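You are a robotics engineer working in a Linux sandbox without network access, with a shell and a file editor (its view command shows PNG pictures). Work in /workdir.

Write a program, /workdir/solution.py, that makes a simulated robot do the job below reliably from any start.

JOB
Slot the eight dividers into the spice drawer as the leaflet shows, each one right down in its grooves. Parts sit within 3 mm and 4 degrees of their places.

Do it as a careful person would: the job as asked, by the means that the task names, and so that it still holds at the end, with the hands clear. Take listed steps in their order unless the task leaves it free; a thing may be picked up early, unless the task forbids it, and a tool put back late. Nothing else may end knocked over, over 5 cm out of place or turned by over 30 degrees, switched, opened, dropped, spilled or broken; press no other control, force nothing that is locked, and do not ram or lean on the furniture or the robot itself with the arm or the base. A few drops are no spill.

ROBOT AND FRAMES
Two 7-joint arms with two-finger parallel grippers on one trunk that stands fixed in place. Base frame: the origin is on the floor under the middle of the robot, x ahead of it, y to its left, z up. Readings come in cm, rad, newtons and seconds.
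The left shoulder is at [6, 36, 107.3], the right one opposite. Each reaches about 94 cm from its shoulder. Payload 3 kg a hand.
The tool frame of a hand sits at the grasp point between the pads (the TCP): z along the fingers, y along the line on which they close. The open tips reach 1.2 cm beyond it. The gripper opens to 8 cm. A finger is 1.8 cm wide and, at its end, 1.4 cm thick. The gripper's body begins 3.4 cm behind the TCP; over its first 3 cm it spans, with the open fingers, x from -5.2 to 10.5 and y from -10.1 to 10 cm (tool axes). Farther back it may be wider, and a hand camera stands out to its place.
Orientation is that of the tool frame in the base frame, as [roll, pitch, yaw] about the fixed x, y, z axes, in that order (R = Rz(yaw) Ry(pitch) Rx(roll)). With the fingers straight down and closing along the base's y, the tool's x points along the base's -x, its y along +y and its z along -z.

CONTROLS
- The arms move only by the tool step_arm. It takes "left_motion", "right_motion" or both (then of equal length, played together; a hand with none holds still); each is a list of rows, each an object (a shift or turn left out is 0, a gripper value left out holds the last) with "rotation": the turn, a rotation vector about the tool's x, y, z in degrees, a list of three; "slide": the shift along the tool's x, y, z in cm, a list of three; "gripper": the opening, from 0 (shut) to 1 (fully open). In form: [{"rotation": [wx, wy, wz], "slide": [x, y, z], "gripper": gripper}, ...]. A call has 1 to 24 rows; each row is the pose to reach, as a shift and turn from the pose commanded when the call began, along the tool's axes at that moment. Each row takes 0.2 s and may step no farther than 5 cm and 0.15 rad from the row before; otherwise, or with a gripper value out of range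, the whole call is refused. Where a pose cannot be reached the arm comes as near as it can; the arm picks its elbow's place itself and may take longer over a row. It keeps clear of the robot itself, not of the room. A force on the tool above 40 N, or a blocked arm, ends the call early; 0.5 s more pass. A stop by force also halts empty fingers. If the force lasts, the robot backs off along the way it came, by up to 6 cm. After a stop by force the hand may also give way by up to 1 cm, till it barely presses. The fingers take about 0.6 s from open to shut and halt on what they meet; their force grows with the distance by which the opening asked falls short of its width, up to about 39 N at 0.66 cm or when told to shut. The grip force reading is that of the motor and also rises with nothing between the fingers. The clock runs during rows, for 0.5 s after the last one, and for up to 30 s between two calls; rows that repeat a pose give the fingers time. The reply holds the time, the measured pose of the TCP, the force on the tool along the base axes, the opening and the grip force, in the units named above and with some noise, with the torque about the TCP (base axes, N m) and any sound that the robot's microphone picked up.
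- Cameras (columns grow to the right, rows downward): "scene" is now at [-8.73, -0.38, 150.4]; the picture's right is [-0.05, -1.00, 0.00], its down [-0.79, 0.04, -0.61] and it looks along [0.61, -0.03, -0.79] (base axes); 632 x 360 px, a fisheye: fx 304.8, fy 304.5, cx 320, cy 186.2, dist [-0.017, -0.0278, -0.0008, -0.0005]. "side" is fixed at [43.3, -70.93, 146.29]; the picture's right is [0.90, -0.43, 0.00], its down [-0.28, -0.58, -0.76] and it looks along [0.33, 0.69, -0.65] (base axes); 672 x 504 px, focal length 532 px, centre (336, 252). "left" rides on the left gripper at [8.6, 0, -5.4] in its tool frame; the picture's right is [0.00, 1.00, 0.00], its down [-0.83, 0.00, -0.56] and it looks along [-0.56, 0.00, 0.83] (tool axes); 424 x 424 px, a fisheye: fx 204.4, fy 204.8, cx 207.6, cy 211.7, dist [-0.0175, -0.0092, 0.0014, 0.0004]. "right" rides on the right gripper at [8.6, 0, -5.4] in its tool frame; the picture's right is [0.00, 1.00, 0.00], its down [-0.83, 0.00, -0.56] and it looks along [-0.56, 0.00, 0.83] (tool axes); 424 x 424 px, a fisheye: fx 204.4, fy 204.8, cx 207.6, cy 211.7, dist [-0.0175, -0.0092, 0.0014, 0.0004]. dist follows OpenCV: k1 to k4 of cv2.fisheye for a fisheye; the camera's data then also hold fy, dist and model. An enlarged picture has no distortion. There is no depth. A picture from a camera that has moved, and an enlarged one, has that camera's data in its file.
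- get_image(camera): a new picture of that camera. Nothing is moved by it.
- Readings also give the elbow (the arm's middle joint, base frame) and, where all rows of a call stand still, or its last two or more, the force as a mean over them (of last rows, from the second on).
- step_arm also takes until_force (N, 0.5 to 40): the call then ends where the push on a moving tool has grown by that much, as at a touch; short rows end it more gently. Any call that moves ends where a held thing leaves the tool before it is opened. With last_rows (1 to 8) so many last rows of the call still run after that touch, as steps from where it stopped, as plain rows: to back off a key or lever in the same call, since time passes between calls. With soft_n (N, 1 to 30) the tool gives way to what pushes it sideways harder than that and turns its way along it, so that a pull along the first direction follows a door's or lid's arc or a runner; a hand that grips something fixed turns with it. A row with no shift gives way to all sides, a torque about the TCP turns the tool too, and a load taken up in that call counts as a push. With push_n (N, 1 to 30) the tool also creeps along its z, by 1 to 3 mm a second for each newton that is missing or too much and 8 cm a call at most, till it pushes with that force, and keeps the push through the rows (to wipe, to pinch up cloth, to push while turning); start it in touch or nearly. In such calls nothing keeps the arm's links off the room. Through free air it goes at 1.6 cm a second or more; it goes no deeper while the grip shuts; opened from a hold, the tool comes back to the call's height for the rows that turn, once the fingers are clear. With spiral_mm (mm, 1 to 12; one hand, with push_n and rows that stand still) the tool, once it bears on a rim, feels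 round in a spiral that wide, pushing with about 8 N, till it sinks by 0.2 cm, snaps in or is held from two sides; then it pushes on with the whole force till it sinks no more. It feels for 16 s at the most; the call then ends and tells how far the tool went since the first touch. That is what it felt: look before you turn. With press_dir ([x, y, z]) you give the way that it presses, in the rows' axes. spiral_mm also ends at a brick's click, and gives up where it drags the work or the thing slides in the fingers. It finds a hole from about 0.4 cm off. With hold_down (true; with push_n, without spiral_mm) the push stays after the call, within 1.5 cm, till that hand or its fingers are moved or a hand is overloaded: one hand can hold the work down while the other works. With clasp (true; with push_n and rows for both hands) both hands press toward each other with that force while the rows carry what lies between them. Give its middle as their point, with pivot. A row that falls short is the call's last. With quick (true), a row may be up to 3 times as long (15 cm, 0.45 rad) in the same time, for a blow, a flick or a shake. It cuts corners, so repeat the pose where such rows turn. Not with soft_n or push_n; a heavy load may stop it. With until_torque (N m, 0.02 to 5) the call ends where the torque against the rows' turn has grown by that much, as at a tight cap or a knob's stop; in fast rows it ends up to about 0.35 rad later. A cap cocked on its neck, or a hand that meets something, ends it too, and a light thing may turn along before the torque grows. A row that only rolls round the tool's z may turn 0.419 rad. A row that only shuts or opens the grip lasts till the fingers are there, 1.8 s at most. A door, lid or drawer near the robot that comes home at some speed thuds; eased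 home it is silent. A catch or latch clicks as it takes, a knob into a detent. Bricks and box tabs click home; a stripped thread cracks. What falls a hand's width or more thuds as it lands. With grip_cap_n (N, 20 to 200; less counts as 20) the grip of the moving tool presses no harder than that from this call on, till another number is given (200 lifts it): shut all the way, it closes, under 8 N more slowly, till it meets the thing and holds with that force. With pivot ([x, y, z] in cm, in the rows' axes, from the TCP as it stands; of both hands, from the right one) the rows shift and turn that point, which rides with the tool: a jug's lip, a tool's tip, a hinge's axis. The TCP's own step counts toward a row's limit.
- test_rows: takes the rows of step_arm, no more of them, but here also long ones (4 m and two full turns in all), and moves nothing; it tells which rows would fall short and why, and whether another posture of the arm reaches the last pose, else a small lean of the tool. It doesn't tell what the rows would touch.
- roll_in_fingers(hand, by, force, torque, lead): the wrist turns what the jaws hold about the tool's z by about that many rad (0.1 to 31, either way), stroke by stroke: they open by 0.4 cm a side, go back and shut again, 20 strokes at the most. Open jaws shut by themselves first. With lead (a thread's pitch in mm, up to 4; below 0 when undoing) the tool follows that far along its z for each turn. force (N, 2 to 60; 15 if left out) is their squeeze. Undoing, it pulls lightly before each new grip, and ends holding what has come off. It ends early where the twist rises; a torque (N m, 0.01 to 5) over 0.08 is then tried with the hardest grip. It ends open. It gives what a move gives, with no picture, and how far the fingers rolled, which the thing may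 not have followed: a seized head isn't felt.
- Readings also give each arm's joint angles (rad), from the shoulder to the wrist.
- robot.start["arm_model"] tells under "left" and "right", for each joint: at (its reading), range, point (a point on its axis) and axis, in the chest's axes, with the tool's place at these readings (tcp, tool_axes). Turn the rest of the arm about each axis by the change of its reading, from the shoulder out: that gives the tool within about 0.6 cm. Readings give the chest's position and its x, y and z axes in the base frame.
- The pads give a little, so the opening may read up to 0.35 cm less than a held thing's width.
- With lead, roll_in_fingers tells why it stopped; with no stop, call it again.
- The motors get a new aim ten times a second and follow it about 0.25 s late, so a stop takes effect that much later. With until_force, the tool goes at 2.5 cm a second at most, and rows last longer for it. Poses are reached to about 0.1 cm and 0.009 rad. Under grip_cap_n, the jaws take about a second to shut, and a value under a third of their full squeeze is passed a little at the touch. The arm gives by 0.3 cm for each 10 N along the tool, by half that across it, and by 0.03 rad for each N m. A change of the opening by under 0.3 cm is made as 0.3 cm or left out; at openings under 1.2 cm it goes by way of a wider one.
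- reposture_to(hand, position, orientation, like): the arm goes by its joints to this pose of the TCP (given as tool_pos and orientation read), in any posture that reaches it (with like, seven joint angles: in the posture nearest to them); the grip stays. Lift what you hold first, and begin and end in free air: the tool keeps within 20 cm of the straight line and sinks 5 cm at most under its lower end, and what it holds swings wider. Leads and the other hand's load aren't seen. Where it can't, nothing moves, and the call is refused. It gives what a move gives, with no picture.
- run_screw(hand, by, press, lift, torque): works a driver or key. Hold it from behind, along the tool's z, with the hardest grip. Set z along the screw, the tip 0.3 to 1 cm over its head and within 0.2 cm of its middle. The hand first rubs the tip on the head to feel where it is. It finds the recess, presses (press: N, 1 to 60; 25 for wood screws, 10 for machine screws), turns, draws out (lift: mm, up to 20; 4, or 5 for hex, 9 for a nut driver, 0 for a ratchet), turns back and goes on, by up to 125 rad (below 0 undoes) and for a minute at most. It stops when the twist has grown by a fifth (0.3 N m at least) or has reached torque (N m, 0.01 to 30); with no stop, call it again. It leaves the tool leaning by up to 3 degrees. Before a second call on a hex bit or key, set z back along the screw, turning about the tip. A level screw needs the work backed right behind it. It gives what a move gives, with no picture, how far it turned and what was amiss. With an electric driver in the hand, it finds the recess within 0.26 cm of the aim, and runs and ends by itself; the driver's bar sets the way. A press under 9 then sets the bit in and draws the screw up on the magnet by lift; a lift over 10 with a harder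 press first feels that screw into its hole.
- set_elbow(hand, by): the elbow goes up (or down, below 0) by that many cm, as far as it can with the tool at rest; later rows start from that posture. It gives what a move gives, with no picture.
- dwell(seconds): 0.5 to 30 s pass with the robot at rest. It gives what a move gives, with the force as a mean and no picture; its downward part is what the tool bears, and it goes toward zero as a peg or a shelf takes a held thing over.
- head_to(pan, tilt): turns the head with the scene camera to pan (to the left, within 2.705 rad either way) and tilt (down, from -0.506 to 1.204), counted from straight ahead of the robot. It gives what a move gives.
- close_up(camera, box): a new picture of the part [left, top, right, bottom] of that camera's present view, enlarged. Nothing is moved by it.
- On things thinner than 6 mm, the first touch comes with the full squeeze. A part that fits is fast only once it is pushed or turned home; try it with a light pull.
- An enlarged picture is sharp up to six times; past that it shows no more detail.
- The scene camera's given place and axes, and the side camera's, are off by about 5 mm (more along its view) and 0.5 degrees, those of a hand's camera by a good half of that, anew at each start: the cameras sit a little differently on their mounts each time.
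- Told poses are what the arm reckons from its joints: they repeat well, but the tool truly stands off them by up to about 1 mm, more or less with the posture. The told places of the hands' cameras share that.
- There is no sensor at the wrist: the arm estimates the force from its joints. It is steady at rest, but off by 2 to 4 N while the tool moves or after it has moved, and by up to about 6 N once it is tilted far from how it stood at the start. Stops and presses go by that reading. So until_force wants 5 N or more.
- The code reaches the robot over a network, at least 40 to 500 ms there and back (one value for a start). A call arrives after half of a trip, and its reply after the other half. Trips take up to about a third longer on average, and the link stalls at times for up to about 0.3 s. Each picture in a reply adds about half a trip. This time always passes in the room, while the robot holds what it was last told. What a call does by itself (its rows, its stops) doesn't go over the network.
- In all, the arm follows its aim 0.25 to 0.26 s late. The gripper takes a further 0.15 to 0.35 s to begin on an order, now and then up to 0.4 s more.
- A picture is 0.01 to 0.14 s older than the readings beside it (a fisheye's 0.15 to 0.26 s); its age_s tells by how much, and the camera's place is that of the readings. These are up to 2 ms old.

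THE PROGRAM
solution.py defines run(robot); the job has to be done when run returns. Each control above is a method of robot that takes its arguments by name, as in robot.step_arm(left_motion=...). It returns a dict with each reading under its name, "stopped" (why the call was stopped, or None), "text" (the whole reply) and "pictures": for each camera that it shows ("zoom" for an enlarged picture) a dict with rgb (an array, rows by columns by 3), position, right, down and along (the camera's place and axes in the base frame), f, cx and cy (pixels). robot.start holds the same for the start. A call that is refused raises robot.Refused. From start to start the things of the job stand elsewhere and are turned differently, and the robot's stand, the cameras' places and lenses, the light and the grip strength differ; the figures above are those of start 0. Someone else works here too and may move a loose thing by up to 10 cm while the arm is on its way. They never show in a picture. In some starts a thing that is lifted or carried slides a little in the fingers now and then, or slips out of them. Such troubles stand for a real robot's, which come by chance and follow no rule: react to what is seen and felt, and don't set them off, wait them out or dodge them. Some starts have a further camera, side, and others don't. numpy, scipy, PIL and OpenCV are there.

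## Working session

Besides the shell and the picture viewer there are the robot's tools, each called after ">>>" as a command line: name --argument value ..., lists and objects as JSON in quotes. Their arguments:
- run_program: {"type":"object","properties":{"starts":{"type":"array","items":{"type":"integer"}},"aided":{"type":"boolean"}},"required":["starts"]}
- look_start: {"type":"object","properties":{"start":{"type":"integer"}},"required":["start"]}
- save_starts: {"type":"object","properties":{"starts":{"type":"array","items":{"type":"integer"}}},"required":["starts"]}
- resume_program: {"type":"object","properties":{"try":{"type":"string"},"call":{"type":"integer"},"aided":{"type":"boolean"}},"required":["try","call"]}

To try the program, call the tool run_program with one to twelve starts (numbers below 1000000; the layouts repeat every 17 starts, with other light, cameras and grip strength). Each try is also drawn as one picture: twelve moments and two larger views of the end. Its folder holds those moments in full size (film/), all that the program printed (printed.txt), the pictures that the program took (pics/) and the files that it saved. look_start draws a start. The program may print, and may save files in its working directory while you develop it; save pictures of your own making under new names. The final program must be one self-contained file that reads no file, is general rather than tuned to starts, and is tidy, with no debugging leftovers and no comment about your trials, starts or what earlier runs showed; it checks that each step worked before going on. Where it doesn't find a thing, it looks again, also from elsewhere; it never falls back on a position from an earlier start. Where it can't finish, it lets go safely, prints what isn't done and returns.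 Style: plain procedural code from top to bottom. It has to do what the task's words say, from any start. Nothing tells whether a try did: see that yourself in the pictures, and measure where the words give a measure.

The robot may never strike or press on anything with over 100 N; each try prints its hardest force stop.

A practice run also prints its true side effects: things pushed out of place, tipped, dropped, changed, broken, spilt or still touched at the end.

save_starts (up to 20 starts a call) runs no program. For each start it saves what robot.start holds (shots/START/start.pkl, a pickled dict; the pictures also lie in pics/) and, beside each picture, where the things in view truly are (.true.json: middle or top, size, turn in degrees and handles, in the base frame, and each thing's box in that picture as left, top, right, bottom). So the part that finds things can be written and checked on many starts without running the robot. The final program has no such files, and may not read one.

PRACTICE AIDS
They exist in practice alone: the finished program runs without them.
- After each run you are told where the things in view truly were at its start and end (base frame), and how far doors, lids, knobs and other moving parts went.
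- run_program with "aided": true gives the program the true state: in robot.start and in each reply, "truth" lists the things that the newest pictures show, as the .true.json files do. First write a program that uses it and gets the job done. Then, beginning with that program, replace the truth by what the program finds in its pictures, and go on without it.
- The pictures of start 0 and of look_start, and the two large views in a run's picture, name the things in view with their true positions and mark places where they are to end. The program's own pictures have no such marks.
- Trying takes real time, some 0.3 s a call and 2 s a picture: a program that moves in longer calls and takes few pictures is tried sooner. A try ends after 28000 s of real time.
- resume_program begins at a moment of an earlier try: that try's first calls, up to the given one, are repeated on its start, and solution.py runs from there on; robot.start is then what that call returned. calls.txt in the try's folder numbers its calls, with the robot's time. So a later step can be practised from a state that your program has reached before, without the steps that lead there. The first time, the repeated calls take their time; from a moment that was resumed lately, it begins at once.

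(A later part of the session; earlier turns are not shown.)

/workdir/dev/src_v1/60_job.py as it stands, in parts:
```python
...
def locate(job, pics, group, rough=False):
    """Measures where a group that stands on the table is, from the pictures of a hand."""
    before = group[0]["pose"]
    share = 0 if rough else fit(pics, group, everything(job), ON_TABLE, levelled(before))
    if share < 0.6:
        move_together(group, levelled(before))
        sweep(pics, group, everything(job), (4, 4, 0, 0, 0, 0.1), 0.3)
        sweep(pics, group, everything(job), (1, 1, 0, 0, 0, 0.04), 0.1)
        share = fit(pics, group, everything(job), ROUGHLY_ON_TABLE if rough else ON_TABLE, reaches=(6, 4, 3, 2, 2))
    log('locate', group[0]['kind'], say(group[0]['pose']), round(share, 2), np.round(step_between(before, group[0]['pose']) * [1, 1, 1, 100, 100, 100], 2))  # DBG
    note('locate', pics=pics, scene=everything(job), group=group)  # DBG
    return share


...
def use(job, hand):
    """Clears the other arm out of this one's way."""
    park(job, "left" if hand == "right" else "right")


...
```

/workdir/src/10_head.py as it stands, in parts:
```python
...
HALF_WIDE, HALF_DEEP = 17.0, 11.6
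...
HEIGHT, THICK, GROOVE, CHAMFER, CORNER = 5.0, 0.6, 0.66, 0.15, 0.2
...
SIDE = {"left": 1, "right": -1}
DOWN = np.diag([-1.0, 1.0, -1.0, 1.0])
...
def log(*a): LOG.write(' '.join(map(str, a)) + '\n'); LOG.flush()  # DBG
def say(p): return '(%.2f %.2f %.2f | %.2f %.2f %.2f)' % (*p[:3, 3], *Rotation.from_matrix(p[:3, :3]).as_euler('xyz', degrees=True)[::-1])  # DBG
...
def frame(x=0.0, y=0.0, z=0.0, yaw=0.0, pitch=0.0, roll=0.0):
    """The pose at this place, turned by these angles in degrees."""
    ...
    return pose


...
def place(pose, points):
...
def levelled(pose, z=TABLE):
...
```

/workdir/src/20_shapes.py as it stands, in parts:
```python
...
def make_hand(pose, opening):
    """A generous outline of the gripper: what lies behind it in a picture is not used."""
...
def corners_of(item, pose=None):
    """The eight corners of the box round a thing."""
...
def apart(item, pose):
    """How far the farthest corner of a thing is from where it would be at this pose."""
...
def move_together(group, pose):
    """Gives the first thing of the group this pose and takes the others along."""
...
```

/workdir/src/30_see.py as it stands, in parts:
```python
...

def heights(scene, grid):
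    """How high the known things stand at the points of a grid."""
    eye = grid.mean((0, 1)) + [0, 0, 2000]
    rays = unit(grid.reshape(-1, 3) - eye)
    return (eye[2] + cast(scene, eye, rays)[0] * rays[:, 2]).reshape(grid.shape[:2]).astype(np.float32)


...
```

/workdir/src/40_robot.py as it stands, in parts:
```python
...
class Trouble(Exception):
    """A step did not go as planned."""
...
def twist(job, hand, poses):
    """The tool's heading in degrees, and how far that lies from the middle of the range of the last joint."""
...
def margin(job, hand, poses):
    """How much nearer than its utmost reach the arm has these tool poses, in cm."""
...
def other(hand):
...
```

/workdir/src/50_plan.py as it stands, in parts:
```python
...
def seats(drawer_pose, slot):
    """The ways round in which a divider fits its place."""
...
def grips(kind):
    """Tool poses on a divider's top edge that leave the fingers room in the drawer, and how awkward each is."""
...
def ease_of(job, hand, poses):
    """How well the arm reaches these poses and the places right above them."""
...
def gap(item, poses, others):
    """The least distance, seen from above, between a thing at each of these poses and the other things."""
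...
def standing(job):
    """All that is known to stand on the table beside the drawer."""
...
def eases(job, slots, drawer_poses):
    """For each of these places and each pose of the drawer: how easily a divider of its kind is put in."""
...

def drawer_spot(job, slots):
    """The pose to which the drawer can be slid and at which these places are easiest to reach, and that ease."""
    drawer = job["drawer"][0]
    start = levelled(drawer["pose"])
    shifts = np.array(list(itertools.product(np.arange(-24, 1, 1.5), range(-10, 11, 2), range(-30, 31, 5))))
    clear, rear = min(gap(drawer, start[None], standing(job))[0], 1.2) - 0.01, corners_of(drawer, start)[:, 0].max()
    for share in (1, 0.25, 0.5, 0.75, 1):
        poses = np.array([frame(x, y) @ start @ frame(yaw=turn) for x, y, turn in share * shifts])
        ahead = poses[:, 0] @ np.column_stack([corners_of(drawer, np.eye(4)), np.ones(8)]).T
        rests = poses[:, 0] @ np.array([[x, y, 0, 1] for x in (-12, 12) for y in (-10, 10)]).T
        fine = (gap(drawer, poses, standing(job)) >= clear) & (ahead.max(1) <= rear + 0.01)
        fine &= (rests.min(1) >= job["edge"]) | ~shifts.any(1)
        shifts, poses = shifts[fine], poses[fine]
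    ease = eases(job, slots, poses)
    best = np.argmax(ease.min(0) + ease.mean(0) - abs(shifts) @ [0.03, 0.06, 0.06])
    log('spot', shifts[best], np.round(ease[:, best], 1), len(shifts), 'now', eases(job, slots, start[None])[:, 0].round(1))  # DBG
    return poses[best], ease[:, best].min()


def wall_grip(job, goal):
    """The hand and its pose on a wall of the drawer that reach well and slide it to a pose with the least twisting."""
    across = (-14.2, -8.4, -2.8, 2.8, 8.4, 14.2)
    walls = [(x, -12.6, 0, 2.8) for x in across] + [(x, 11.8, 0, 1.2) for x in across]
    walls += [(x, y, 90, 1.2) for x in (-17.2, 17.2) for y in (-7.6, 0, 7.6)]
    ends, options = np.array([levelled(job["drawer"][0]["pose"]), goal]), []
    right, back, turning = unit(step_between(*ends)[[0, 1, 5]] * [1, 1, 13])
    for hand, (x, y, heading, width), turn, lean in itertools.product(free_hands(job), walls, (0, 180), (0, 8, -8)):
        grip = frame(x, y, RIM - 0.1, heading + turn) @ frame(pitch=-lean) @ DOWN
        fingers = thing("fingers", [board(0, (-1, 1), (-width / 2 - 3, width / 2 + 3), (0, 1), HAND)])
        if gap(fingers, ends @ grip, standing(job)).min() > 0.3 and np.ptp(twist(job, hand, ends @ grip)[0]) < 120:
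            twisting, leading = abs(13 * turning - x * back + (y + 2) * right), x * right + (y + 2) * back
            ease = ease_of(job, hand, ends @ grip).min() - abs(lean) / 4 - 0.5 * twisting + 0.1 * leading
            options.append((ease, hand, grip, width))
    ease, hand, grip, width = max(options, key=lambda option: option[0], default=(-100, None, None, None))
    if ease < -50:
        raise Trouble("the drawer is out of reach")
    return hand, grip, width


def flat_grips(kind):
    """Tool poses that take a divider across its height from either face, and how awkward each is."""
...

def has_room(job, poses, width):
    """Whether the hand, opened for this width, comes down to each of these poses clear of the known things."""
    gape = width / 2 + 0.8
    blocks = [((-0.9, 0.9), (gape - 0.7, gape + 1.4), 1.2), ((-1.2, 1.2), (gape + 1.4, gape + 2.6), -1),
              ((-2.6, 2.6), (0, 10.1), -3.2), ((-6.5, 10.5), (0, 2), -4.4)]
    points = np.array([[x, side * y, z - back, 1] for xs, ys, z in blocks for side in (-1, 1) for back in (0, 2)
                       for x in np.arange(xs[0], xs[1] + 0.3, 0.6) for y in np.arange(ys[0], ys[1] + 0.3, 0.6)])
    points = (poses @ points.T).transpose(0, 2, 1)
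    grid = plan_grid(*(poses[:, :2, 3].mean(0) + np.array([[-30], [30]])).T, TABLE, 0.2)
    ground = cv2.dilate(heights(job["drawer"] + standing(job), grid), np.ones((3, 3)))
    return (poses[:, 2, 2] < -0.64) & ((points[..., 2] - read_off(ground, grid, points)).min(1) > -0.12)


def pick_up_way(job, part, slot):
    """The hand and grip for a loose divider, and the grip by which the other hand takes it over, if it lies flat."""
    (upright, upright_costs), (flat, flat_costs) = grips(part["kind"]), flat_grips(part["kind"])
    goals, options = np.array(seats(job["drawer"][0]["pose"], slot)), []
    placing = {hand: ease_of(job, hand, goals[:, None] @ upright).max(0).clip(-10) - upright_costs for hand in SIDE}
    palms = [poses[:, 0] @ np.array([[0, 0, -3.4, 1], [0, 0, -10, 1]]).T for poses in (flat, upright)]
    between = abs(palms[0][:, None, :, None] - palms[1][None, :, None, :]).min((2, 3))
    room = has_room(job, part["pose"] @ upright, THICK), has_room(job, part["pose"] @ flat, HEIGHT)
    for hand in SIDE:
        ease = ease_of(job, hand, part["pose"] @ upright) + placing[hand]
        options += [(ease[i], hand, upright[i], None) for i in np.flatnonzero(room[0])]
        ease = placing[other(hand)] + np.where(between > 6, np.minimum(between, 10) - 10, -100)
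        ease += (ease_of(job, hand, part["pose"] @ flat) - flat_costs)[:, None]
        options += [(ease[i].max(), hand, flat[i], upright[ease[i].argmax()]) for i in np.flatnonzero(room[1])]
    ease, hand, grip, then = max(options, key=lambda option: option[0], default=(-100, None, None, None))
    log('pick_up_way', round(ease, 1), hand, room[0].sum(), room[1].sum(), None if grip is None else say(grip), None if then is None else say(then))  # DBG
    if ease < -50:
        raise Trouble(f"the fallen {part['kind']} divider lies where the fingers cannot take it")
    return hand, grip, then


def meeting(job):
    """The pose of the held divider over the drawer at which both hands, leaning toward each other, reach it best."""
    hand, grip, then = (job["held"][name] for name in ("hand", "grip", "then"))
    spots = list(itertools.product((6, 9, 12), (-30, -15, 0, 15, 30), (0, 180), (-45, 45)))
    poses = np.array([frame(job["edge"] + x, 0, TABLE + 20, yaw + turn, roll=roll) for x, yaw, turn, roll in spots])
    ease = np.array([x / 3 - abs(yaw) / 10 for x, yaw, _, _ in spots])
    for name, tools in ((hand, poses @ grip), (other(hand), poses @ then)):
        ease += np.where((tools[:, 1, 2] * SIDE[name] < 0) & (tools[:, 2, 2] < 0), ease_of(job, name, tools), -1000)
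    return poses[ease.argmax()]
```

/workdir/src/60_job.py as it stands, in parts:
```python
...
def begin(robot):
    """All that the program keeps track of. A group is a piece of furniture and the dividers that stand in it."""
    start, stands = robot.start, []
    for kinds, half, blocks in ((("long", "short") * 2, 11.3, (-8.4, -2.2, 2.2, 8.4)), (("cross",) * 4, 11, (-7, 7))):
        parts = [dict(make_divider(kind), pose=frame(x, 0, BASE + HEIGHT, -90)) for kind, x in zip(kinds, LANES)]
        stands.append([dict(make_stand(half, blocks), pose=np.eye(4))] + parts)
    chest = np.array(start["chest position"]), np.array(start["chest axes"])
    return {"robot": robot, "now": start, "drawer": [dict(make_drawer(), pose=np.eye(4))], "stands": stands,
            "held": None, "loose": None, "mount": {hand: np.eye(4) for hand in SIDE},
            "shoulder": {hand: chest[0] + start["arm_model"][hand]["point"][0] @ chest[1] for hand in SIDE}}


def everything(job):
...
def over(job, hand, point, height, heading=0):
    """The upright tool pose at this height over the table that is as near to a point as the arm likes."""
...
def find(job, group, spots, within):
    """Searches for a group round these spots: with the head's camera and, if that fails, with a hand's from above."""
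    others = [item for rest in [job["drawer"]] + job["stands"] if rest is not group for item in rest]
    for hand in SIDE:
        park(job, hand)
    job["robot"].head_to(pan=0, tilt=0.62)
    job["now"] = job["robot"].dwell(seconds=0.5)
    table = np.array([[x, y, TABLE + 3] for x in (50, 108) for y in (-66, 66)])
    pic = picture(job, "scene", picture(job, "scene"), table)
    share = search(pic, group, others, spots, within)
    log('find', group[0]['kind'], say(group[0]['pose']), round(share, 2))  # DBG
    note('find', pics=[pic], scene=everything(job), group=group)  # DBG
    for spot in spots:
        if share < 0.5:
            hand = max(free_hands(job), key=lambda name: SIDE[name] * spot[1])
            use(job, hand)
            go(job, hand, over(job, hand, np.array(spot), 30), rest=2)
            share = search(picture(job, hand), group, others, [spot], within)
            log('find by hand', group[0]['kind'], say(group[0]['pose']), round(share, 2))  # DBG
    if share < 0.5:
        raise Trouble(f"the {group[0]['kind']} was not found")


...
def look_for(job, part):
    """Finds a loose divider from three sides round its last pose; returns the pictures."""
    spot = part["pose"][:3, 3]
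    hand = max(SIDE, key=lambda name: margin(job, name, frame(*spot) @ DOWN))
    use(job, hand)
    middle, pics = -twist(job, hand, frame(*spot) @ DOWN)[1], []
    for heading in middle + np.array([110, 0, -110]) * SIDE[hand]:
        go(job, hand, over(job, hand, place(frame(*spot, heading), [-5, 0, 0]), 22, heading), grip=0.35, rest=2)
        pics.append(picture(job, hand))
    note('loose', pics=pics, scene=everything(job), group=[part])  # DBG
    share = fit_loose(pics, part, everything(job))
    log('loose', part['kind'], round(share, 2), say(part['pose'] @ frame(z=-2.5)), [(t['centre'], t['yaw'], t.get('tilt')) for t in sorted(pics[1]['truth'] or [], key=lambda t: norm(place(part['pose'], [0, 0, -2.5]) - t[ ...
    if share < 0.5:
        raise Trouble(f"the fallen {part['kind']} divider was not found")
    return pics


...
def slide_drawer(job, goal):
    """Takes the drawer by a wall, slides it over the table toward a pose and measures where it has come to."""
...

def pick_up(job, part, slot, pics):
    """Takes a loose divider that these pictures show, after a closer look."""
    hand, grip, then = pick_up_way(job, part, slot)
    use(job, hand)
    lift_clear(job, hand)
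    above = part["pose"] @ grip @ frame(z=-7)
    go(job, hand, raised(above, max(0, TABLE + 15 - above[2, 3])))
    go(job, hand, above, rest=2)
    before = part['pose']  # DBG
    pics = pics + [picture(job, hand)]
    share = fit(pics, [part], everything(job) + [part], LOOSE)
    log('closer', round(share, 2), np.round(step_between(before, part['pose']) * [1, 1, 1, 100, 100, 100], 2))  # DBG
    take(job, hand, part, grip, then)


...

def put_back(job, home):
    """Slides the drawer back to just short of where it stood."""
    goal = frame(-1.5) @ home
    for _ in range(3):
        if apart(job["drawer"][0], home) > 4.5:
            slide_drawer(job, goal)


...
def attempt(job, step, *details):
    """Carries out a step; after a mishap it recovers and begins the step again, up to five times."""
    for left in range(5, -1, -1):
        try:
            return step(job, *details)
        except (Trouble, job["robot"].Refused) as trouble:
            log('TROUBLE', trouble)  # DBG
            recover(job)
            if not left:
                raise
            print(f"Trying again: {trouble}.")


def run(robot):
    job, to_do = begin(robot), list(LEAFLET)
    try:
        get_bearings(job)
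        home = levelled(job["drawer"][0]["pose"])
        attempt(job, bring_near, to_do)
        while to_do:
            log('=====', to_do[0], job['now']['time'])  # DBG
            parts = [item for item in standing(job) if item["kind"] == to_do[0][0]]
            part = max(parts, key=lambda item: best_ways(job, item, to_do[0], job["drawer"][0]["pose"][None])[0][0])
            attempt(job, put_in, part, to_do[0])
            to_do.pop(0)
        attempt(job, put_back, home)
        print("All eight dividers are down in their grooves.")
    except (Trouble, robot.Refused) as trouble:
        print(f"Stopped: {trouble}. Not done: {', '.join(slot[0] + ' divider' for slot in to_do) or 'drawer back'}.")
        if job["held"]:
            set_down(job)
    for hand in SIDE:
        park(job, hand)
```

```bash
cd /workdir; python3 - <<'E'
p='src/50_plan.py'; s=open(p).read()
old=s[s.index("def drawer_spot("):s.index("def wall_grip(")]
new='''def in_the_way(job):
    return standing(job) + ([job["loose"]] if job["loose"] else [])


def slides(job):
    """The poses to which the drawer can be slid, clear of the other things and safe on the table, and their efforts."""
    drawer = job["drawer"][0]
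    start, rear = levelled(drawer["pose"]), corners_of(drawer, job["home"])[:, 0].max()
    shifts = np.array(list(itertools.product(np.arange(-24, 19, 1.5), range(-10, 11, 2), range(-30, 31, 5))))
    for share in (1, 0.25, 0.5, 0.75, 1):
        poses = start @ np.tile(np.eye(4), (len(shifts), 1, 1))
        poses[:, :3, :3] @= Rotation.from_rotvec(share * np.radians(shifts) * [0, 0, 1]).as_matrix()
        poses[:, :2, 3] += share * shifts[:, :2]
        ahead = poses[:, 0] @ np.column_stack([corners_of(drawer, np.eye(4)), np.ones(8)]).T
        rests = poses[:, 0] @ np.array([[x, y, 0, 1] for x in (-12, 12) for y in (-10, 10)]).T
        fine = (ahead.max(1) < max(rear, corners_of(drawer, start)[:, 0].max()) + 0.01) & (rests.min(1) >= job["edge"])
        for item in in_the_way(job):
            fine &= gap(drawer, poses, [item]) > min(gap(drawer, start[None], [item])[0], 1.2) - 0.01
        fine |= ~shifts.any(1)
        shifts, poses = shifts[fine], poses[fine]
    return poses, abs(shifts) @ [0.03, 0.06, 0.06]


def drawer_spot(job, slots):
    """The pose to which the drawer can be slid and at which these places are easiest to reach, and that ease."""
    poses, efforts = slides(job)
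    ease = eases(job, slots, poses)
    best = np.argmax(ease.min(0) + ease.mean(0) - efforts)
    log('spot', say(poses[best]), np.round(ease[:, best], 1), len(poses), 'now', eases(job, slots, levelled(job['drawer'][0]['pose'])[None])[:, 0].round(1))  # DBG
    return poses[best], ease[:, best].min()


'''
s=s.replace(old,new)
s=s.replace("if gap(fingers, ends @ grip, standing(job)).min() > 0.3","if gap(fingers, ends @ grip, in_the_way(job)).min() > 0.3")
s=s.replace('''def has_room(job, poses, width):
    """Whether the hand, opened for this width, comes down to each of these poses clear of the known things."""''','''def has_room(scene, poses, width):
    """Whether the hand, opened for this width, comes down to each of these poses clear of these things."""''')
s=s.replace('heights(job["drawer"] + standing(job), grid)','heights(scene, grid)')
old=s[s.index("def pick_up_way("):s.index("def meeting(")]
new='''def pick_up_ways(job, part, slot, scene):
    """Best first: hand and grip for a loose divider and, if it lies flat, the grip by which the other takes it over."""
    (upright, upright_costs), (flat, flat_costs) = grips(part["kind"]), flat_grips(part["kind"])
    goals, options = np.array(seats(job["drawer"][0]["pose"], slot)), []
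    placing = {hand: ease_of(job, hand, goals[:, None] @ upright).max(0).clip(-10) - upright_costs for hand in SIDE}
    palms = [poses[:, 0] @ np.array([[0, 0, -3.4, 1], [0, 0, -10, 1]]).T for poses in (flat, upright)]
    between = abs(palms[0][:, None, :, None] - palms[1][None, :, None, :]).min((2, 3))
    room = has_room(scene, part["pose"] @ upright, THICK), has_room(scene, part["pose"] @ flat, HEIGHT)
    for hand in SIDE:
        ease = ease_of(job, hand, part["pose"] @ upright) + placing[hand]
        options += [(ease[i], hand, upright[i], None) for i in np.flatnonzero(room[0])]
        ease = placing[other(hand)] + np.where(between > 6, np.minimum(between, 10) - 10, -100)
        ease = ease + (ease_of(job, hand, part["pose"] @ flat) - flat_costs)[:, None]
        options += [(ease[i].max(), hand, flat[i], upright[ease[i].argmax()]) for i in np.flatnonzero(room[1])]
    options.sort(key=lambda option: -option[0])
    log('pick_up_way', room[0].sum(), room[1].sum(), [(round(o[0], 1), o[1], say(o[2]), None if o[3] is None else say(o[3])) for o in options[:1]])  # DBG
    return [option[1:] for option in options if option[0] > -50]


'''
s=s.replace(old,new)
open(p,'w').write(s)

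p='src/60_job.py'; s=open(p).read()
s=s.replace('''def pick_up(job, part, slot, pics):
    """Takes a loose divider that these pictures show, after a closer look."""
    hand, grip, then = pick_up_way(job, part, slot)
''','''def make_room(job, part, slot):
    """Slides the drawer away from a loose divider that lies too close beside it for a hand."""
    drawer, (poses, efforts) = job["drawer"][0], slides(job)
    hands = [make_hand(part["pose"] @ grip, HEIGHT) for _, grip, _ in pick_up_ways(job, part, slot, standing(job))]
    inside = all(abs(place(inv(drawer["pose"]) @ part["pose"], [0, 0, -HEIGHT / 2])[:2]) < (HALF_WIDE, HALF_DEEP))
    if inside or not hands:
        raise Trouble(f"the fallen {part['kind']} divider lies where the fingers cannot take it")
    room = np.max([gap(drawer, poses, [hand]) for hand in hands], axis=0)
    log('room', round(room.max(), 1), say(poses[np.argmax(np.minimum(room, 2) - 2 * efforts)]))  # DBG
    slide_drawer(job, poses[np.argmax(np.minimum(room, 2) - 2 * efforts)])


def pick_up(job, part, slot, pics):
    """Takes a loose divider that these pictures show, after a closer look."""
    ways = pick_up_ways(job, part, slot, everything(job))
    if not ways:
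        make_room(job, part, slot)
        raise Trouble("the drawer was in the way")
    hand, grip, then = ways[0]
''')
s=s.replace('''        home = levelled(job["drawer"][0]["pose"])
''','''        job["home"] = levelled(job["drawer"][0]["pose"])
''').replace("attempt(job, put_back, home)","attempt(job, put_back)")
s=s.replace('''def put_back(job, home):
    """Slides the drawer back to just short of where it stood."""
    goal = frame(-1.5) @ home
    for _ in range(3):
        if apart(job["drawer"][0], home) > 4.5:
            slide_drawer(job, goal)''','''def put_back(job):
    """Slides the drawer back to just short of where it stood."""
    for _ in range(3):
        if apart(job["drawer"][0], job["home"]) > 4.5:
            slide_drawer(job, frame(-1.5) @ job["home"])''')
s=s.replace('''    spot = part["pose"][:3, 3]
    hand = max(SIDE, key=lambda name: margin(job, name, frame(*spot) @ DOWN))
    use(job, hand)
    middle, pics = -twist(job, hand, frame(*spot) @ DOWN)[1], []
''','''    last = part["pose"]
    spot = last[:3, 3] + job["chance"].uniform(-3, 3, 3)
    hand = max(SIDE, key=lambda name: margin(job, name, frame(*spot) @ DOWN))
    use(job, hand)
    middle, pics = job["chance"].uniform(-20, 20) - twist(job, hand, frame(*spot) @ DOWN)[1], []
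''')
s=s.replace('''    if share < 0.5:
        raise Trouble(f"the fallen {part['kind']} divider was not found")''','''    if share < 0.6:
        part["pose"] = last
        raise Trouble(f"the fallen {part['kind']} divider was not found")''')
s=s.replace('''"held": None, "loose": None, "mount": {hand: np.eye(4) for hand in SIDE},''','''"held": None, "loose": None, "mount": {hand: np.eye(4) for hand in SIDE}, "chance": np.random.default_rng(0),''')
s=s.replace('''begins the step again, up to five times."""
    for left in range(5, -1, -1):''','''begins the step again, up to eight times."""
    for left in range(8, -1, -1):''')
open(p,'w').write(s)
E
cat dev/t6.py; python3 -c "import numpy; print(numpy.__version__)"
```

```text
from h import *
import h
for s in range(17):
    G=groups()
    for g,T in zip(G,true_poses(s)): move_together(g,T)
    job={'drawer':G[0],'stands':G[1:],'held':None,'edge':EDGE[s],'shoulder':{'left':np.array([6,36,107.3]),'right':np.array([6,-36,107.3])}}
    t=time.time(); P=drawer_spot(job,LEAFLET)[0]; D=G[0][0]['pose']
    hand,grip,w=wall_grip(job,P)
    line=f"{s:2d} {time.time()-t:.1f}s d=({P[0,3]-D[0,3]:.0f},{P[1,3]-D[1,3]:.0f},{wrapped(yaw_of(P)-yaw_of(D)):.0f}) {hand[0]}({grip[0,3]:.0f},{grip[1,3]:.0f})"
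    for slot in LEAFLET:
        parts=[i for i in standing(job) if i['kind']==slot[0]]
        r=[best_ways(job,p,slot,P[None]) for p in parts]
        k=int(np.argmax([x[0][0] for x in r])); e=r[k][0][0]; hand,grip,goal=r[k][1][0]
        line+=f" | {e:.0f} {hand[0]} {abs(grip[0,3]):.1f} {np.degrees(np.arcsin(grip[2,0])):.0f} m{margin(job,hand,P@goal@grip):.0f} w{min(x[0][0] for x in r):.0f}"
    print(line,flush=True)
2.3.5
```

```bash
cd /workdir; python3 - <<'E'
p='src/50_plan.py'; s=open(p).read()
s=s.replace('''        poses = start @ np.tile(np.eye(4), (len(shifts), 1, 1))
        poses[:, :3, :3] @= Rotation.from_rotvec(share * np.radians(shifts) * [0, 0, 1]).as_matrix()
''','''        poses = np.tile(start, (len(shifts), 1, 1))
        poses[:, :3, :3] = start[:3, :3] @ Rotation.from_rotvec(share * np.radians(shifts) * [0, 0, 1]).as_matrix()
''')
s=s.replace("np.arange(-24, 19, 1.5), range(-10, 11, 2), range(-30, 31, 5)","np.arange(-24, 25, 1.5), range(-12, 13, 2), range(-30, 31, 5)")
open(p,'w').write(s)
p='src/60_job.py'; s=open(p).read()
s=s.replace('''    """Slides the drawer back to just short of where it stood."""
    for _ in range(3):
        if apart(job["drawer"][0], job["home"]) > 4.5:
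            slide_drawer(job, frame(-1.5) @ job["home"])''','''    """Slides the drawer back to about where it stood."""
    drawer = job["drawer"][0]
    for _ in range(3):
        if apart(drawer, job["home"]) > 4.5:
            slide_drawer(job, min(slides(job)[0], key=lambda pose: apart(dict(drawer, pose=pose), job["home"])))
    if norm((drawer["pose"] - job["home"])[:2, 3]) > 4.5:
        raise Trouble("the drawer could not be slid back")''')
open(p,'w').write(s)
p='dev/t6.py'; s=open(p).read()
s=s.replace("'held':None,","'held':None,'loose':None,'home':G[0][0]['pose'],")
s=s.replace("    print(line,flush=True)","""    move_together(G[0],P); B=min(slides(job)[0], key=lambda pose: apart(dict(G[0][0], pose=pose), job["home"]))
    try: wall_grip(job,B); ok='ok'
    except Trouble: ok='NO'
    print(line[:40],'back %.1f'%apart(dict(G[0][0], pose=B), job["home"]),ok,line[40:],flush=True)""")
open(p,'w').write(s)
E
./build.sh dev dev/tail_drop.py; cd dev; export OMP_NUM_THREADS=1; python3 t6.py | cut -c1-150
```

```text
1403 solution.py
 0 0.4s d=(-12,0,5) l(3,-13) | 8 l 2.8 0 back 0.0 ok  m15 w8 | 8 l 2.8 0 m8 w8 | 6 r 7.5 0 m3 w6 | 8 r 5.7 0 m6 w8 | 8 r 5.7 0 m9 w8 | 8 r 5.7 0 m6 w8
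 1 0.3s d=(-12,0,5) l(-3,-13) | 8 l 2.8  back 0.0 ok 0 m15 w8 | 8 l 2.8 0 m9 w8 | 6 r 7.5 0 m3 w6 | 8 r 5.7 0 m5 w8 | 8 r 5.7 0 m8 w8 | 8 r 5.7 0 m14 
 2 0.3s d=(-9,-4,0) l(-8,12) | 8 l 2.8 0 back 0.0 ok  m13 w8 | 8 l 2.8 0 m20 w8 | 8 r 5.7 0 m19 w8 | 8 r 5.7 0 m16 w8 | 8 r 5.7 0 m13 w8 | 8 r 5.7 0 m
 3 0.3s d=(-12,0,0) l(-3,-13) | 8 l 2.8  back 0.0 ok 0 m19 w8 | 8 l 2.8 0 m12 w8 | 7 r 5.7 0 m5 w7 | 8 r 5.7 0 m9 w8 | 8 r 5.7 0 m12 w8 | 8 r 5.7 0 m8
 4 0.5s d=(-8,0,0) l(-3,-13) | 7 l 8.4 0 back 0.0 ok  m17 w7 | 7 l 8.4 0 m10 w7 | 7 r 5.7 0 m5 w7 | 8 r 5.7 0 m8 w7 | 8 r 5.7 0 m11 w7 | 8 r 5.7 0 m6 
 5 0.3s d=(-10,0,5) l(-3,-13) | 8 l 2.8  back 0.0 ok 0 m17 w8 | 8 l 2.8 0 m10 w8 | 7 r 5.7 0 m4 w7 | 8 r 5.7 0 m7 w7 | 8 r 5.7 0 m11 w7 | 8 r 5.7 0 m6
 6 0.3s d=(-15,2,-10) l(-3,-13) | 8 l 2. back 0.0 ok 8 0 m12 w8 | 8 l 2.8 0 m5 w8 | 6 r 7.5 0 m3 w6 | 8 r 5.7 0 m5 w8 | 8 r 5.7 0 m9 w8 | 8 r 5.7 0 m1
 7 0.5s d=(-10,0,-10) l(3,-13) | 8 l 2.8 back 0.0 ok  0 m14 w8 | 8 l 2.8 0 m7 w8 | 5 r 7.5 -7 m3 w5 | 7 r 5.7 0 m4 w7 | 8 r 5.7 0 m7 w8 | 8 r 5.7 0 m1
 8 0.3s d=(-6,-2,0) l(3,-13) | 8 l 2.8 0 back 0.0 ok  m14 w8 | 8 l 2.8 0 m8 w8 | 6 r 7.5 0 m3 w6 | 8 r 5.7 0 m5 w8 | 8 r 5.7 0 m8 w8 | 8 r 5.7 0 m14 w
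 9 0.6s d=(-10,0,10) l(-3,-13) | 8 l 2.8 back 0.0 ok  0 m15 w8 | 8 l 2.8 0 m8 w8 | 6 r 7.5 0 m3 w6 | 8 r 5.7 0 m6 w8 | 8 r 5.7 0 m9 w8 | 8 r 5.7 0 m15
10 0.6s d=(-14,2,-5) l(-3,-13) | 8 l 2.8 back 0.0 ok  0 m18 w8 | 8 l 2.8 0 m11 w8 | 7 r 5.7 0 m4 w7 | 8 r 5.7 0 m8 w8 | 8 r 5.7 0 m12 w8 | 8 r 5.7 0 m
11 0.6s d=(-12,4,0) l(-3,-13) | 8 l 2.8  back 0.0 ok 0 m17 w8 | 8 l 2.8 0 m10 w8 | 8 r 5.7 0 m7 w8 | 8 r 5.7 0 m11 w8 | 8 r 5.7 0 m6 w8 | 8 r 5.7 0 m1
12 0.2s d=(-10,0,5) l(-3,-13) | 8 l 2.8  back 0.0 ok 0 m15 w8 | 8 l 2.8 0 m8 w8 | 4 r 7.5 -14 m3 w4 | 6 r 7.5 0 m3 w6 | 7 r 5.7 0 m5 w7 | 8 r 5.7 0 m1
13 0.6s d=(-14,0,0) l(3,-13) | 8 l 2.8 0 back 0.0 ok  m18 w8 | 8 l 2.8 0 m11 w8 | 8 r 5.7 0 m6 w8 | 8 r 5.7 0 m11 w8 | 8 r 5.7 0 m6 w8 | 8 r 5.7 0 m12
14 0.6s d=(-15,0,0) l(-3,-13) | 8 l 2.8  back 0.0 ok 0 m19 w8 | 8 l 2.8 0 m12 w8 | 8 r 5.7 0 m10 w8 | 8 r 5.7 0 m13 w8 | 8 r 5.7 0 m16 w8 | 8 r 5.7 0 
15 0.5s d=(-9,-2,-20) r(17,8) | 7 l 2.8  back 0.0 ok 0 m5 w7 | 7 l 8.4 0 m6 w7 | 6 r 7.5 0 m3 w6 | 8 r 5.7 0 m7 w8 | 8 r 5.7 0 m12 w8 | 8 r 5.7 0 m22 
16 0.3s d=(-14,0,0) l(3,-13) | 8 l 2.8 0 back 0.0 ok  m20 w7 | 8 l 2.8 0 m13 w7 | 8 r 5.7 0 m5 w8 | 8 r 5.7 0 m9 w8 | 8 r 5.7 0 m13 w8 | 8 r 5.7 0 m20
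```

>>> run_program --starts '[0,2,3,4,5,6,7,8,9,10]' --aided true

```text
start 0: the program ran to its end; ended at 426 s after 192 calls; force stops 0; side effects: none; picture: runs/017_start0/film.png
truly, at the start (base frame, cm): spice drawer middle [79.1, 6.0, 77.4], turned -97.0 degrees; long divider middle [83.2, 47.1, 77.4], turned 3.0 degrees; long divider middle [83.6, 38.1, 77.4], turned 3.0 degrees; cross divider middle [70.0, -23.4, 77.4], turned 26.0 degrees; cross divider middle [72.0, -27.5, 77.4], turned 26.0 degrees; cross divider middle [74.0, -31.5, 77.4], turned 26.0 degrees; cross divider middle [75.9, -35.6, 77.4], turned 26.0 degrees; short divider middle [83.4, 42.6, 77.4], turned 3.0 degrees; short divider middle [83.8, 33.6, 77.4], turned 3.0 degrees; strip stand middle [83.5, 40.4, 75.2], turned -87.0 degrees; strip stand middle [73.0, -29.5, 75.2], turned -64.0 degrees
truly, at the end (base frame, cm): spice drawer middle [65.9, 6.1, 77.4], turned -92.0 degrees; long divider middle [64.0, 6.2, 77.3], turned 88.0 degrees; long divider middle [73.0, 29.1, 74.8], turned -9.0 degrees; cross divider middle [70.0, -23.4, 77.4], turned 26.0 degrees; cross divider middle [72.0, -27.5, 77.4], turned 26.0 degrees; cross divider middle [74.0, -31.5, 77.4], turned 26.0 degrees; cross divider middle [75.9, -35.6, 77.4], turned 26.0 degrees; short divider middle [83.4, 42.7, 77.4], turned 2.0 degrees; short divider middle [83.8, 33.7, 77.4], turned 2.0 degrees; strip stand middle [73.0, -29.5, 75.2], turned -64.0 degrees

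start 2: the program ran to its end; ended at 664 s after 369 calls; force stops 0; side effects: none; picture: runs/017_start2/film.png
truly, at the start (base frame, cm): spice drawer middle [75.1, 10.9, 77.4], turned 92.0 degrees; long divider middle [74.7, 50.0, 77.4], turned -1.0 degrees; long divider middle [74.5, 41.0, 77.4], turned -1.0 degrees; cross divider middle [83.6, -16.1, 77.4], turned 13.0 degrees; cross divider middle [84.6, -20.5, 77.4], turned 13.0 degrees; cross divider middle [85.6, -24.9, 77.4], turned 13.0 degrees; cross divider middle [86.6, -29.3, 77.4], turned 13.0 degrees; short divider middle [74.6, 45.5, 77.4], turned -1.0 degrees; short divider middle [74.5, 36.5, 77.4], turned -1.0 degrees; strip stand middle [85.1, -22.7, 75.2], turned -77.0 degrees; strip stand middle [74.6, 43.3, 75.2], turned -91.0 degrees
truly, at the end (base frame, cm): spice drawer middle [64.5, 9.3, 77.4], turned 92.0 degrees; long divider middle [66.4, 9.4, 77.3], turned -88.0 degrees; long divider middle [58.8, 9.1, 77.3], turned -88.0 degrees; cross divider middle [62.2, 20.4, 77.3], turned -178.0 degrees; cross divider middle [62.5, 9.3, 77.3], turned 2.0 degrees; cross divider middle [62.8, 3.7, 77.3], turned -178.0 degrees; cross divider middle [63.0, -1.9, 77.3], turned -178.0 degrees; short divider middle [59.8, 37.0, 74.8], turned -130.0 degrees; short divider middle [74.5, 36.6, 77.4], turned -1.0 degrees; strip stand middle [74.6, 43.4, 75.2], turned -91.0 degrees

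start 3: the program ran to its end; ended at 632 s after 370 calls; force stops 0; side effects: none; picture: runs/017_start3/film.png
truly, at the start (base frame, cm): spice drawer middle [75.1, 6.3, 77.4], turned -90.0 degrees; long divider middle [78.2, 47.9, 77.4], turned -11.0 degrees; long divider middle [76.5, 39.1, 77.4], turned -11.0 degrees; cross divider middle [75.9, -20.1, 77.4], turned -10.0 degrees; cross divider middle [75.2, -24.6, 77.4], turned -10.0 degrees; cross divider middle [74.4, -29.0, 77.4], turned -10.0 degrees; cross divider middle [73.7, -33.4, 77.4], turned -10.0 degrees; short divider middle [77.4, 43.5, 77.4], turned -11.0 degrees; short divider middle [75.7, 34.7, 77.4], turned -11.0 degrees; strip stand middle [74.8, -26.8, 75.2], turned -100.0 degrees
truly, at the end (base frame, cm): spice drawer middle [66.3, 6.4, 77.4], turned -89.0 degrees; long divider middle [64.4, 6.4, 77.3], turned -89.0 degrees; long divider middle [72.0, 6.4, 77.3], turned -89.0 degrees; cross divider middle [75.9, 7.8, 80.2], turned 60.0 degrees; cross divider middle [68.2, 6.4, 77.3], turned 1.0 degrees; cross divider middle [68.1, 12.0, 77.3], turned 1.0 degrees; cross divider middle [68.1, 17.6, 77.3], turned -179.0 degrees; short divider middle [77.4, 43.5, 77.4], turned -11.0 degrees; short divider middle [75.7, 34.7, 77.4], turned -11.0 degrees; strip stand middle [77.0, 41.3, 75.2], turned -101.0 degrees; strip stand middle [74.7, -27.0, 75.2], turned -99.0 degrees

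start 4: the program ran to its end; ended at 561 s after 309 calls; force stops 0; side effects: none; picture: runs/017_start4/film.png
truly, at the start (base frame, cm): spice drawer middle [74.0, 3.4, 77.4], turned -87.0 degrees; long divider middle [85.2, 42.3, 77.4], turned 3.0 degrees; long divider middle [85.7, 33.3, 77.4], turned 3.0 degrees; cross divider middle [82.6, -28.0, 77.4], turned 24.0 degrees; cross divider middle [84.5, -32.1, 77.4], turned 24.0 degrees; cross divider middle [86.3, -36.2, 77.4], turned 24.0 degrees; cross divider middle [88.1, -40.3, 77.4], turned 24.0 degrees; short divider middle [85.4, 37.8, 77.4], turned 3.0 degrees; short divider middle [85.9, 28.8, 77.4], turned 3.0 degrees; strip stand middle [85.4, -34.1, 75.2], turned -66.0 degrees; strip stand middle [85.5, 35.6, 75.2], turned -87.0 degrees
truly, at the end (base frame, cm): spice drawer middle [66.6, 3.5, 77.4], turned -86.0 degrees; long divider middle [64.7, 3.4, 77.3], turned -86.0 degrees; long divider middle [72.3, 3.9, 77.3], turned -86.0 degrees; cross divider middle [68.5, 3.7, 77.3], turned 4.0 degrees; cross divider middle [68.1, 9.2, 77.3], turned 4.0 degrees; cross divider middle [67.8, 14.8, 77.3], turned 4.0 degrees; cross divider middle [69.2, -7.6, 77.3], turned 4.0 degrees; short divider middle [73.6, 17.5, 79.3], turned 44.0 degrees; short divider middle [86.0, 28.6, 77.4], turned 3.0 degrees

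start 5: the program ran to its end; ended at 424 s after 251 calls; force stops 0; side effects: none; picture: runs/017_start5/film.png
truly, at the start (base frame, cm): spice drawer middle [75.6, 6.7, 77.4], turned -93.0 degrees; long divider middle [76.4, 45.9, 77.4], turned 15.0 degrees; long divider middle [78.8, 37.3, 77.4], turned 15.0 degrees; cross divider middle [85.5, -21.0, 77.4], turned -15.0 degrees; cross divider middle [84.4, -25.4, 77.4], turned -15.0 degrees; cross divider middle [83.3, -29.7, 77.4], turned -15.0 degrees; cross divider middle [82.1, -34.1, 77.4], turned -15.0 degrees; short divider middle [77.6, 41.6, 77.4], turned 15.0 degrees; short divider middle [79.9, 32.9, 77.4], turned 15.0 degrees; strip stand middle [78.2, 39.4, 75.2], turned -75.0 degrees
truly, at the end (base frame, cm): spice drawer middle [66.6, 6.6, 77.4], turned -87.0 degrees; long divider middle [64.6, 6.5, 77.3], turned 93.0 degrees; long divider middle [72.2, 6.9, 77.3], turned -87.0 degrees; cross divider middle [76.0, 7.1, 80.2], turned 59.0 degrees; cross divider middle [68.5, 6.7, 77.3], turned 3.0 degrees; cross divider middle [68.2, 12.4, 77.3], turned 3.0 degrees; cross divider middle [67.9, 17.9, 77.3], turned 3.0 degrees; short divider middle [77.6, 41.6, 77.4], turned 15.0 degrees; short divider middle [79.9, 32.9, 77.4], turned 15.0 degrees; strip stand middle [78.2, 39.4, 75.2], turned -75.0 degrees

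start 6: the program ran to its end; ended at 318 s after 128 calls; force stops 0; side effects: none; picture: runs/017_start6/film.png
truly, at the start (base frame, cm): spice drawer middle [84.4, 1.6, 77.4], turned -80.0 degrees; long divider middle [80.8, 40.7, 77.4], turned -2.0 degrees; long divider middle [80.5, 31.7, 77.4], turned -2.0 degrees; cross divider middle [77.7, -25.7, 77.4], turned 9.0 degrees; cross divider middle [78.4, -30.2, 77.4], turned 9.0 degrees; cross divider middle [79.0, -34.6, 77.4], turned 9.0 degrees; cross divider middle [79.7, -39.1, 77.4], turned 9.0 degrees; short divider middle [80.6, 36.2, 77.4], turned -2.0 degrees; short divider middle [80.3, 27.2, 77.4], turned -2.0 degrees; strip stand middle [80.6, 34.0, 75.2], turned -92.0 degrees; strip stand middle [78.7, -32.4, 75.2], turned -81.0 degrees
truly, at the end (base frame, cm): spice drawer middle [71.0, 4.1, 77.4], turned -96.0 degrees; long divider middle [66.4, 26.2, 75.6], turned -10.0 degrees; long divider middle [80.5, 31.7, 77.4], turned -3.0 degrees; cross divider middle [77.7, -25.7, 77.4], turned 9.0 degrees; cross divider middle [78.4, -30.2, 77.4], turned 9.0 degrees; cross divider middle [79.0, -34.6, 77.4], turned 9.0 degrees; cross divider middle [79.7, -39.1, 77.4], turned 9.0 degrees; short divider middle [80.6, 36.2, 77.4], turned -2.0 degrees; short divider middle [80.3, 27.4, 77.4], turned -2.0 degrees; strip stand middle [78.7, -32.4, 75.2], turned -81.0 degrees

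start 7: the program ran to its end; ended at 752 s after 317 calls; force stops 0; side effects: none; picture: runs/017_start7/film.png
truly, at the start (base frame, cm): spice drawer middle [79.4, 7.1, 77.4], turned -78.0 degrees; long divider middle [80.3, 50.3, 77.4], turned -2.0 degrees; long divider middle [80.0, 41.3, 77.4], turned -2.0 degrees; cross divider middle [82.5, -22.4, 77.4], turned 5.0 degrees; cross divider middle [82.9, -26.8, 77.4], turned 5.0 degrees; cross divider middle [83.3, -31.3, 77.4], turned 5.0 degrees; cross divider middle [83.7, -35.8, 77.4], turned 5.0 degrees; short divider middle [80.2, 45.8, 77.4], turned -2.0 degrees; short divider middle [79.9, 36.8, 77.4], turned -2.0 degrees; strip stand middle [80.1, 43.5, 75.2], turned -92.0 degrees
truly, at the end (base frame, cm): spice drawer middle [67.2, 7.1, 77.4], turned -78.0 degrees; long divider middle [65.4, 6.7, 77.3], turned -78.0 degrees; long divider middle [72.8, 8.3, 77.3], turned 102.0 degrees; cross divider middle [82.5, -21.9, 77.4], turned 5.0 degrees; cross divider middle [82.9, -26.4, 77.4], turned 5.0 degrees; cross divider middle [68.5, 10.7, 78.1], turned 97.0 degrees; cross divider middle [66.7, 18.4, 77.3], turned 12.0 degrees; short divider middle [80.2, 45.9, 77.4], turned -2.0 degrees; short divider middle [79.9, 36.9, 77.4], turned -2.0 degrees; strip stand middle [80.1, 43.7, 75.2], turned -92.0 degrees

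start 8: the program ran to its end; ended at 321 s after 117 calls; force stops 0; side effects: sd long1 on the floor; picture: runs/017_start8/film.png
truly, at the start (base frame, cm): spice drawer middle [73.9, 8.2, 77.4], turned -89.0 degrees; long divider middle [76.1, 49.9, 77.4], turned 3.0 degrees; long divider middle [76.5, 40.9, 77.4], turned 3.0 degrees; cross divider middle [75.8, -22.6, 77.4], turned 11.0 degrees; cross divider middle [76.7, -27.0, 77.4], turned 11.0 degrees; cross divider middle [77.6, -31.4, 77.4], turned 11.0 degrees; cross divider middle [78.4, -35.8, 77.4], turned 11.0 degrees; short divider middle [76.3, 45.4, 77.4], turned 3.0 degrees; short divider middle [76.7, 36.4, 77.4], turned 3.0 degrees; strip stand middle [76.4, 43.2, 75.2], turned -87.0 degrees; strip stand middle [77.1, -29.2, 75.2], turned -79.0 degrees
truly, at the end (base frame, cm): spice drawer middle [65.2, 6.4, 77.4], turned -89.0 degrees; long divider middle [17.4, 33.3, 0.3], turned -157.0 degrees; long divider middle [76.5, 40.7, 77.4], turned 3.0 degrees; cross divider middle [75.8, -22.6, 77.4], turned 11.0 degrees; cross divider middle [76.7, -27.0, 77.4], turned 11.0 degrees; cross divider middle [77.6, -31.4, 77.4], turned 11.0 degrees; cross divider middle [78.4, -35.8, 77.4], turned 11.0 degrees; short divider middle [76.3, 45.7, 77.4], turned 3.0 degrees; short divider middle [76.7, 36.4, 77.4], turned 3.0 degrees; strip stand middle [76.4, 43.2, 75.2], turned -87.0 degrees

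start 9: the program ran to its end; ended at 618 s after 306 calls; force stops 0; side effects: none; picture: runs/017_start9/film.png
truly, at the start (base frame, cm): spice drawer middle [77.7, 6.3, 77.4], turned -100.0 degrees; long divider middle [80.2, 50.6, 77.4], turned -1.0 degrees; long divider middle [79.9, 41.6, 77.4], turned -1.0 degrees; cross divider middle [78.4, -24.0, 77.4], turned -8.0 degrees; cross divider middle [77.8, -28.5, 77.4], turned -8.0 degrees; cross divider middle [77.2, -32.9, 77.4], turned -8.0 degrees; cross divider middle [76.5, -37.4, 77.4], turned -8.0 degrees; short divider middle [80.1, 46.1, 77.4], turned -1.0 degrees; short divider middle [79.8, 37.1, 77.4], turned -1.0 degrees; strip stand middle [80.0, 43.9, 75.2], turned -91.0 degrees; strip stand middle [77.5, -30.7, 75.2], turned -98.0 degrees
truly, at the end (base frame, cm): spice drawer middle [65.8, 6.0, 77.4], turned -90.0 degrees; long divider middle [63.9, 6.0, 77.3], turned -90.0 degrees; long divider middle [71.5, 6.0, 77.3], turned -90.0 degrees; cross divider middle [67.7, -5.2, 77.3], turned 0.0 degrees; cross divider middle [67.7, 6.0, 77.3], turned 0.0 degrees; cross divider middle [67.6, 11.6, 77.3], turned 0.0 degrees; cross divider middle [67.5, 17.2, 77.3], turned 1.0 degrees; short divider middle [73.0, 38.8, 77.0], turned 0.0 degrees; short divider middle [79.8, 37.0, 77.4], turned -2.0 degrees; strip stand middle [80.0, 44.0, 75.2], turned -92.0 degrees; strip stand middle [77.5, -30.7, 75.2], turned -98.0 degrees

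start 10: the program ran to its end; ended at 742 s after 384 calls; force stops 0; side effects: none; picture: runs/017_start10/film.png
truly, at the start (base frame, cm): spice drawer middle [77.4, 3.8, 77.4], turned -86.0 degrees; long divider middle [76.8, 45.2, 77.4], turned 21.0 degrees; long divider middle [80.0, 36.8, 77.4], turned 21.0 degrees; cross divider middle [84.7, -27.6, 77.4], turned 0.0 degrees; cross divider middle [84.7, -32.1, 77.4], turned 0.0 degrees; cross divider middle [84.7, -36.6, 77.4], turned 0.0 degrees; cross divider middle [84.7, -41.1, 77.4], turned 0.0 degrees; short divider middle [78.4, 41.0, 77.4], turned 21.0 degrees; short divider middle [81.6, 32.6, 77.4], turned 21.0 degrees; strip stand middle [79.2, 38.9, 75.2], turned -69.0 degrees
truly, at the end (base frame, cm): spice drawer middle [77.3, 6.0, 77.4], turned -91.0 degrees; long divider middle [75.3, 6.0, 77.3], turned 89.0 degrees; long divider middle [83.0, 5.9, 77.3], turned 89.0 degrees; cross divider middle [84.9, -27.1, 77.4], turned -2.0 degrees; cross divider middle [77.4, -6.6, 80.4], turned -2.0 degrees; cross divider middle [79.3, 11.5, 77.3], turned 179.0 degrees; cross divider middle [79.4, 17.2, 77.3], turned -1.0 degrees; short divider middle [78.4, 41.1, 77.4], turned 21.0 degrees; short divider middle [81.6, 32.5, 77.4], turned 21.0 degrees; strip stand middle [79.2, 39.0, 75.2], turned -69.0 degrees
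```

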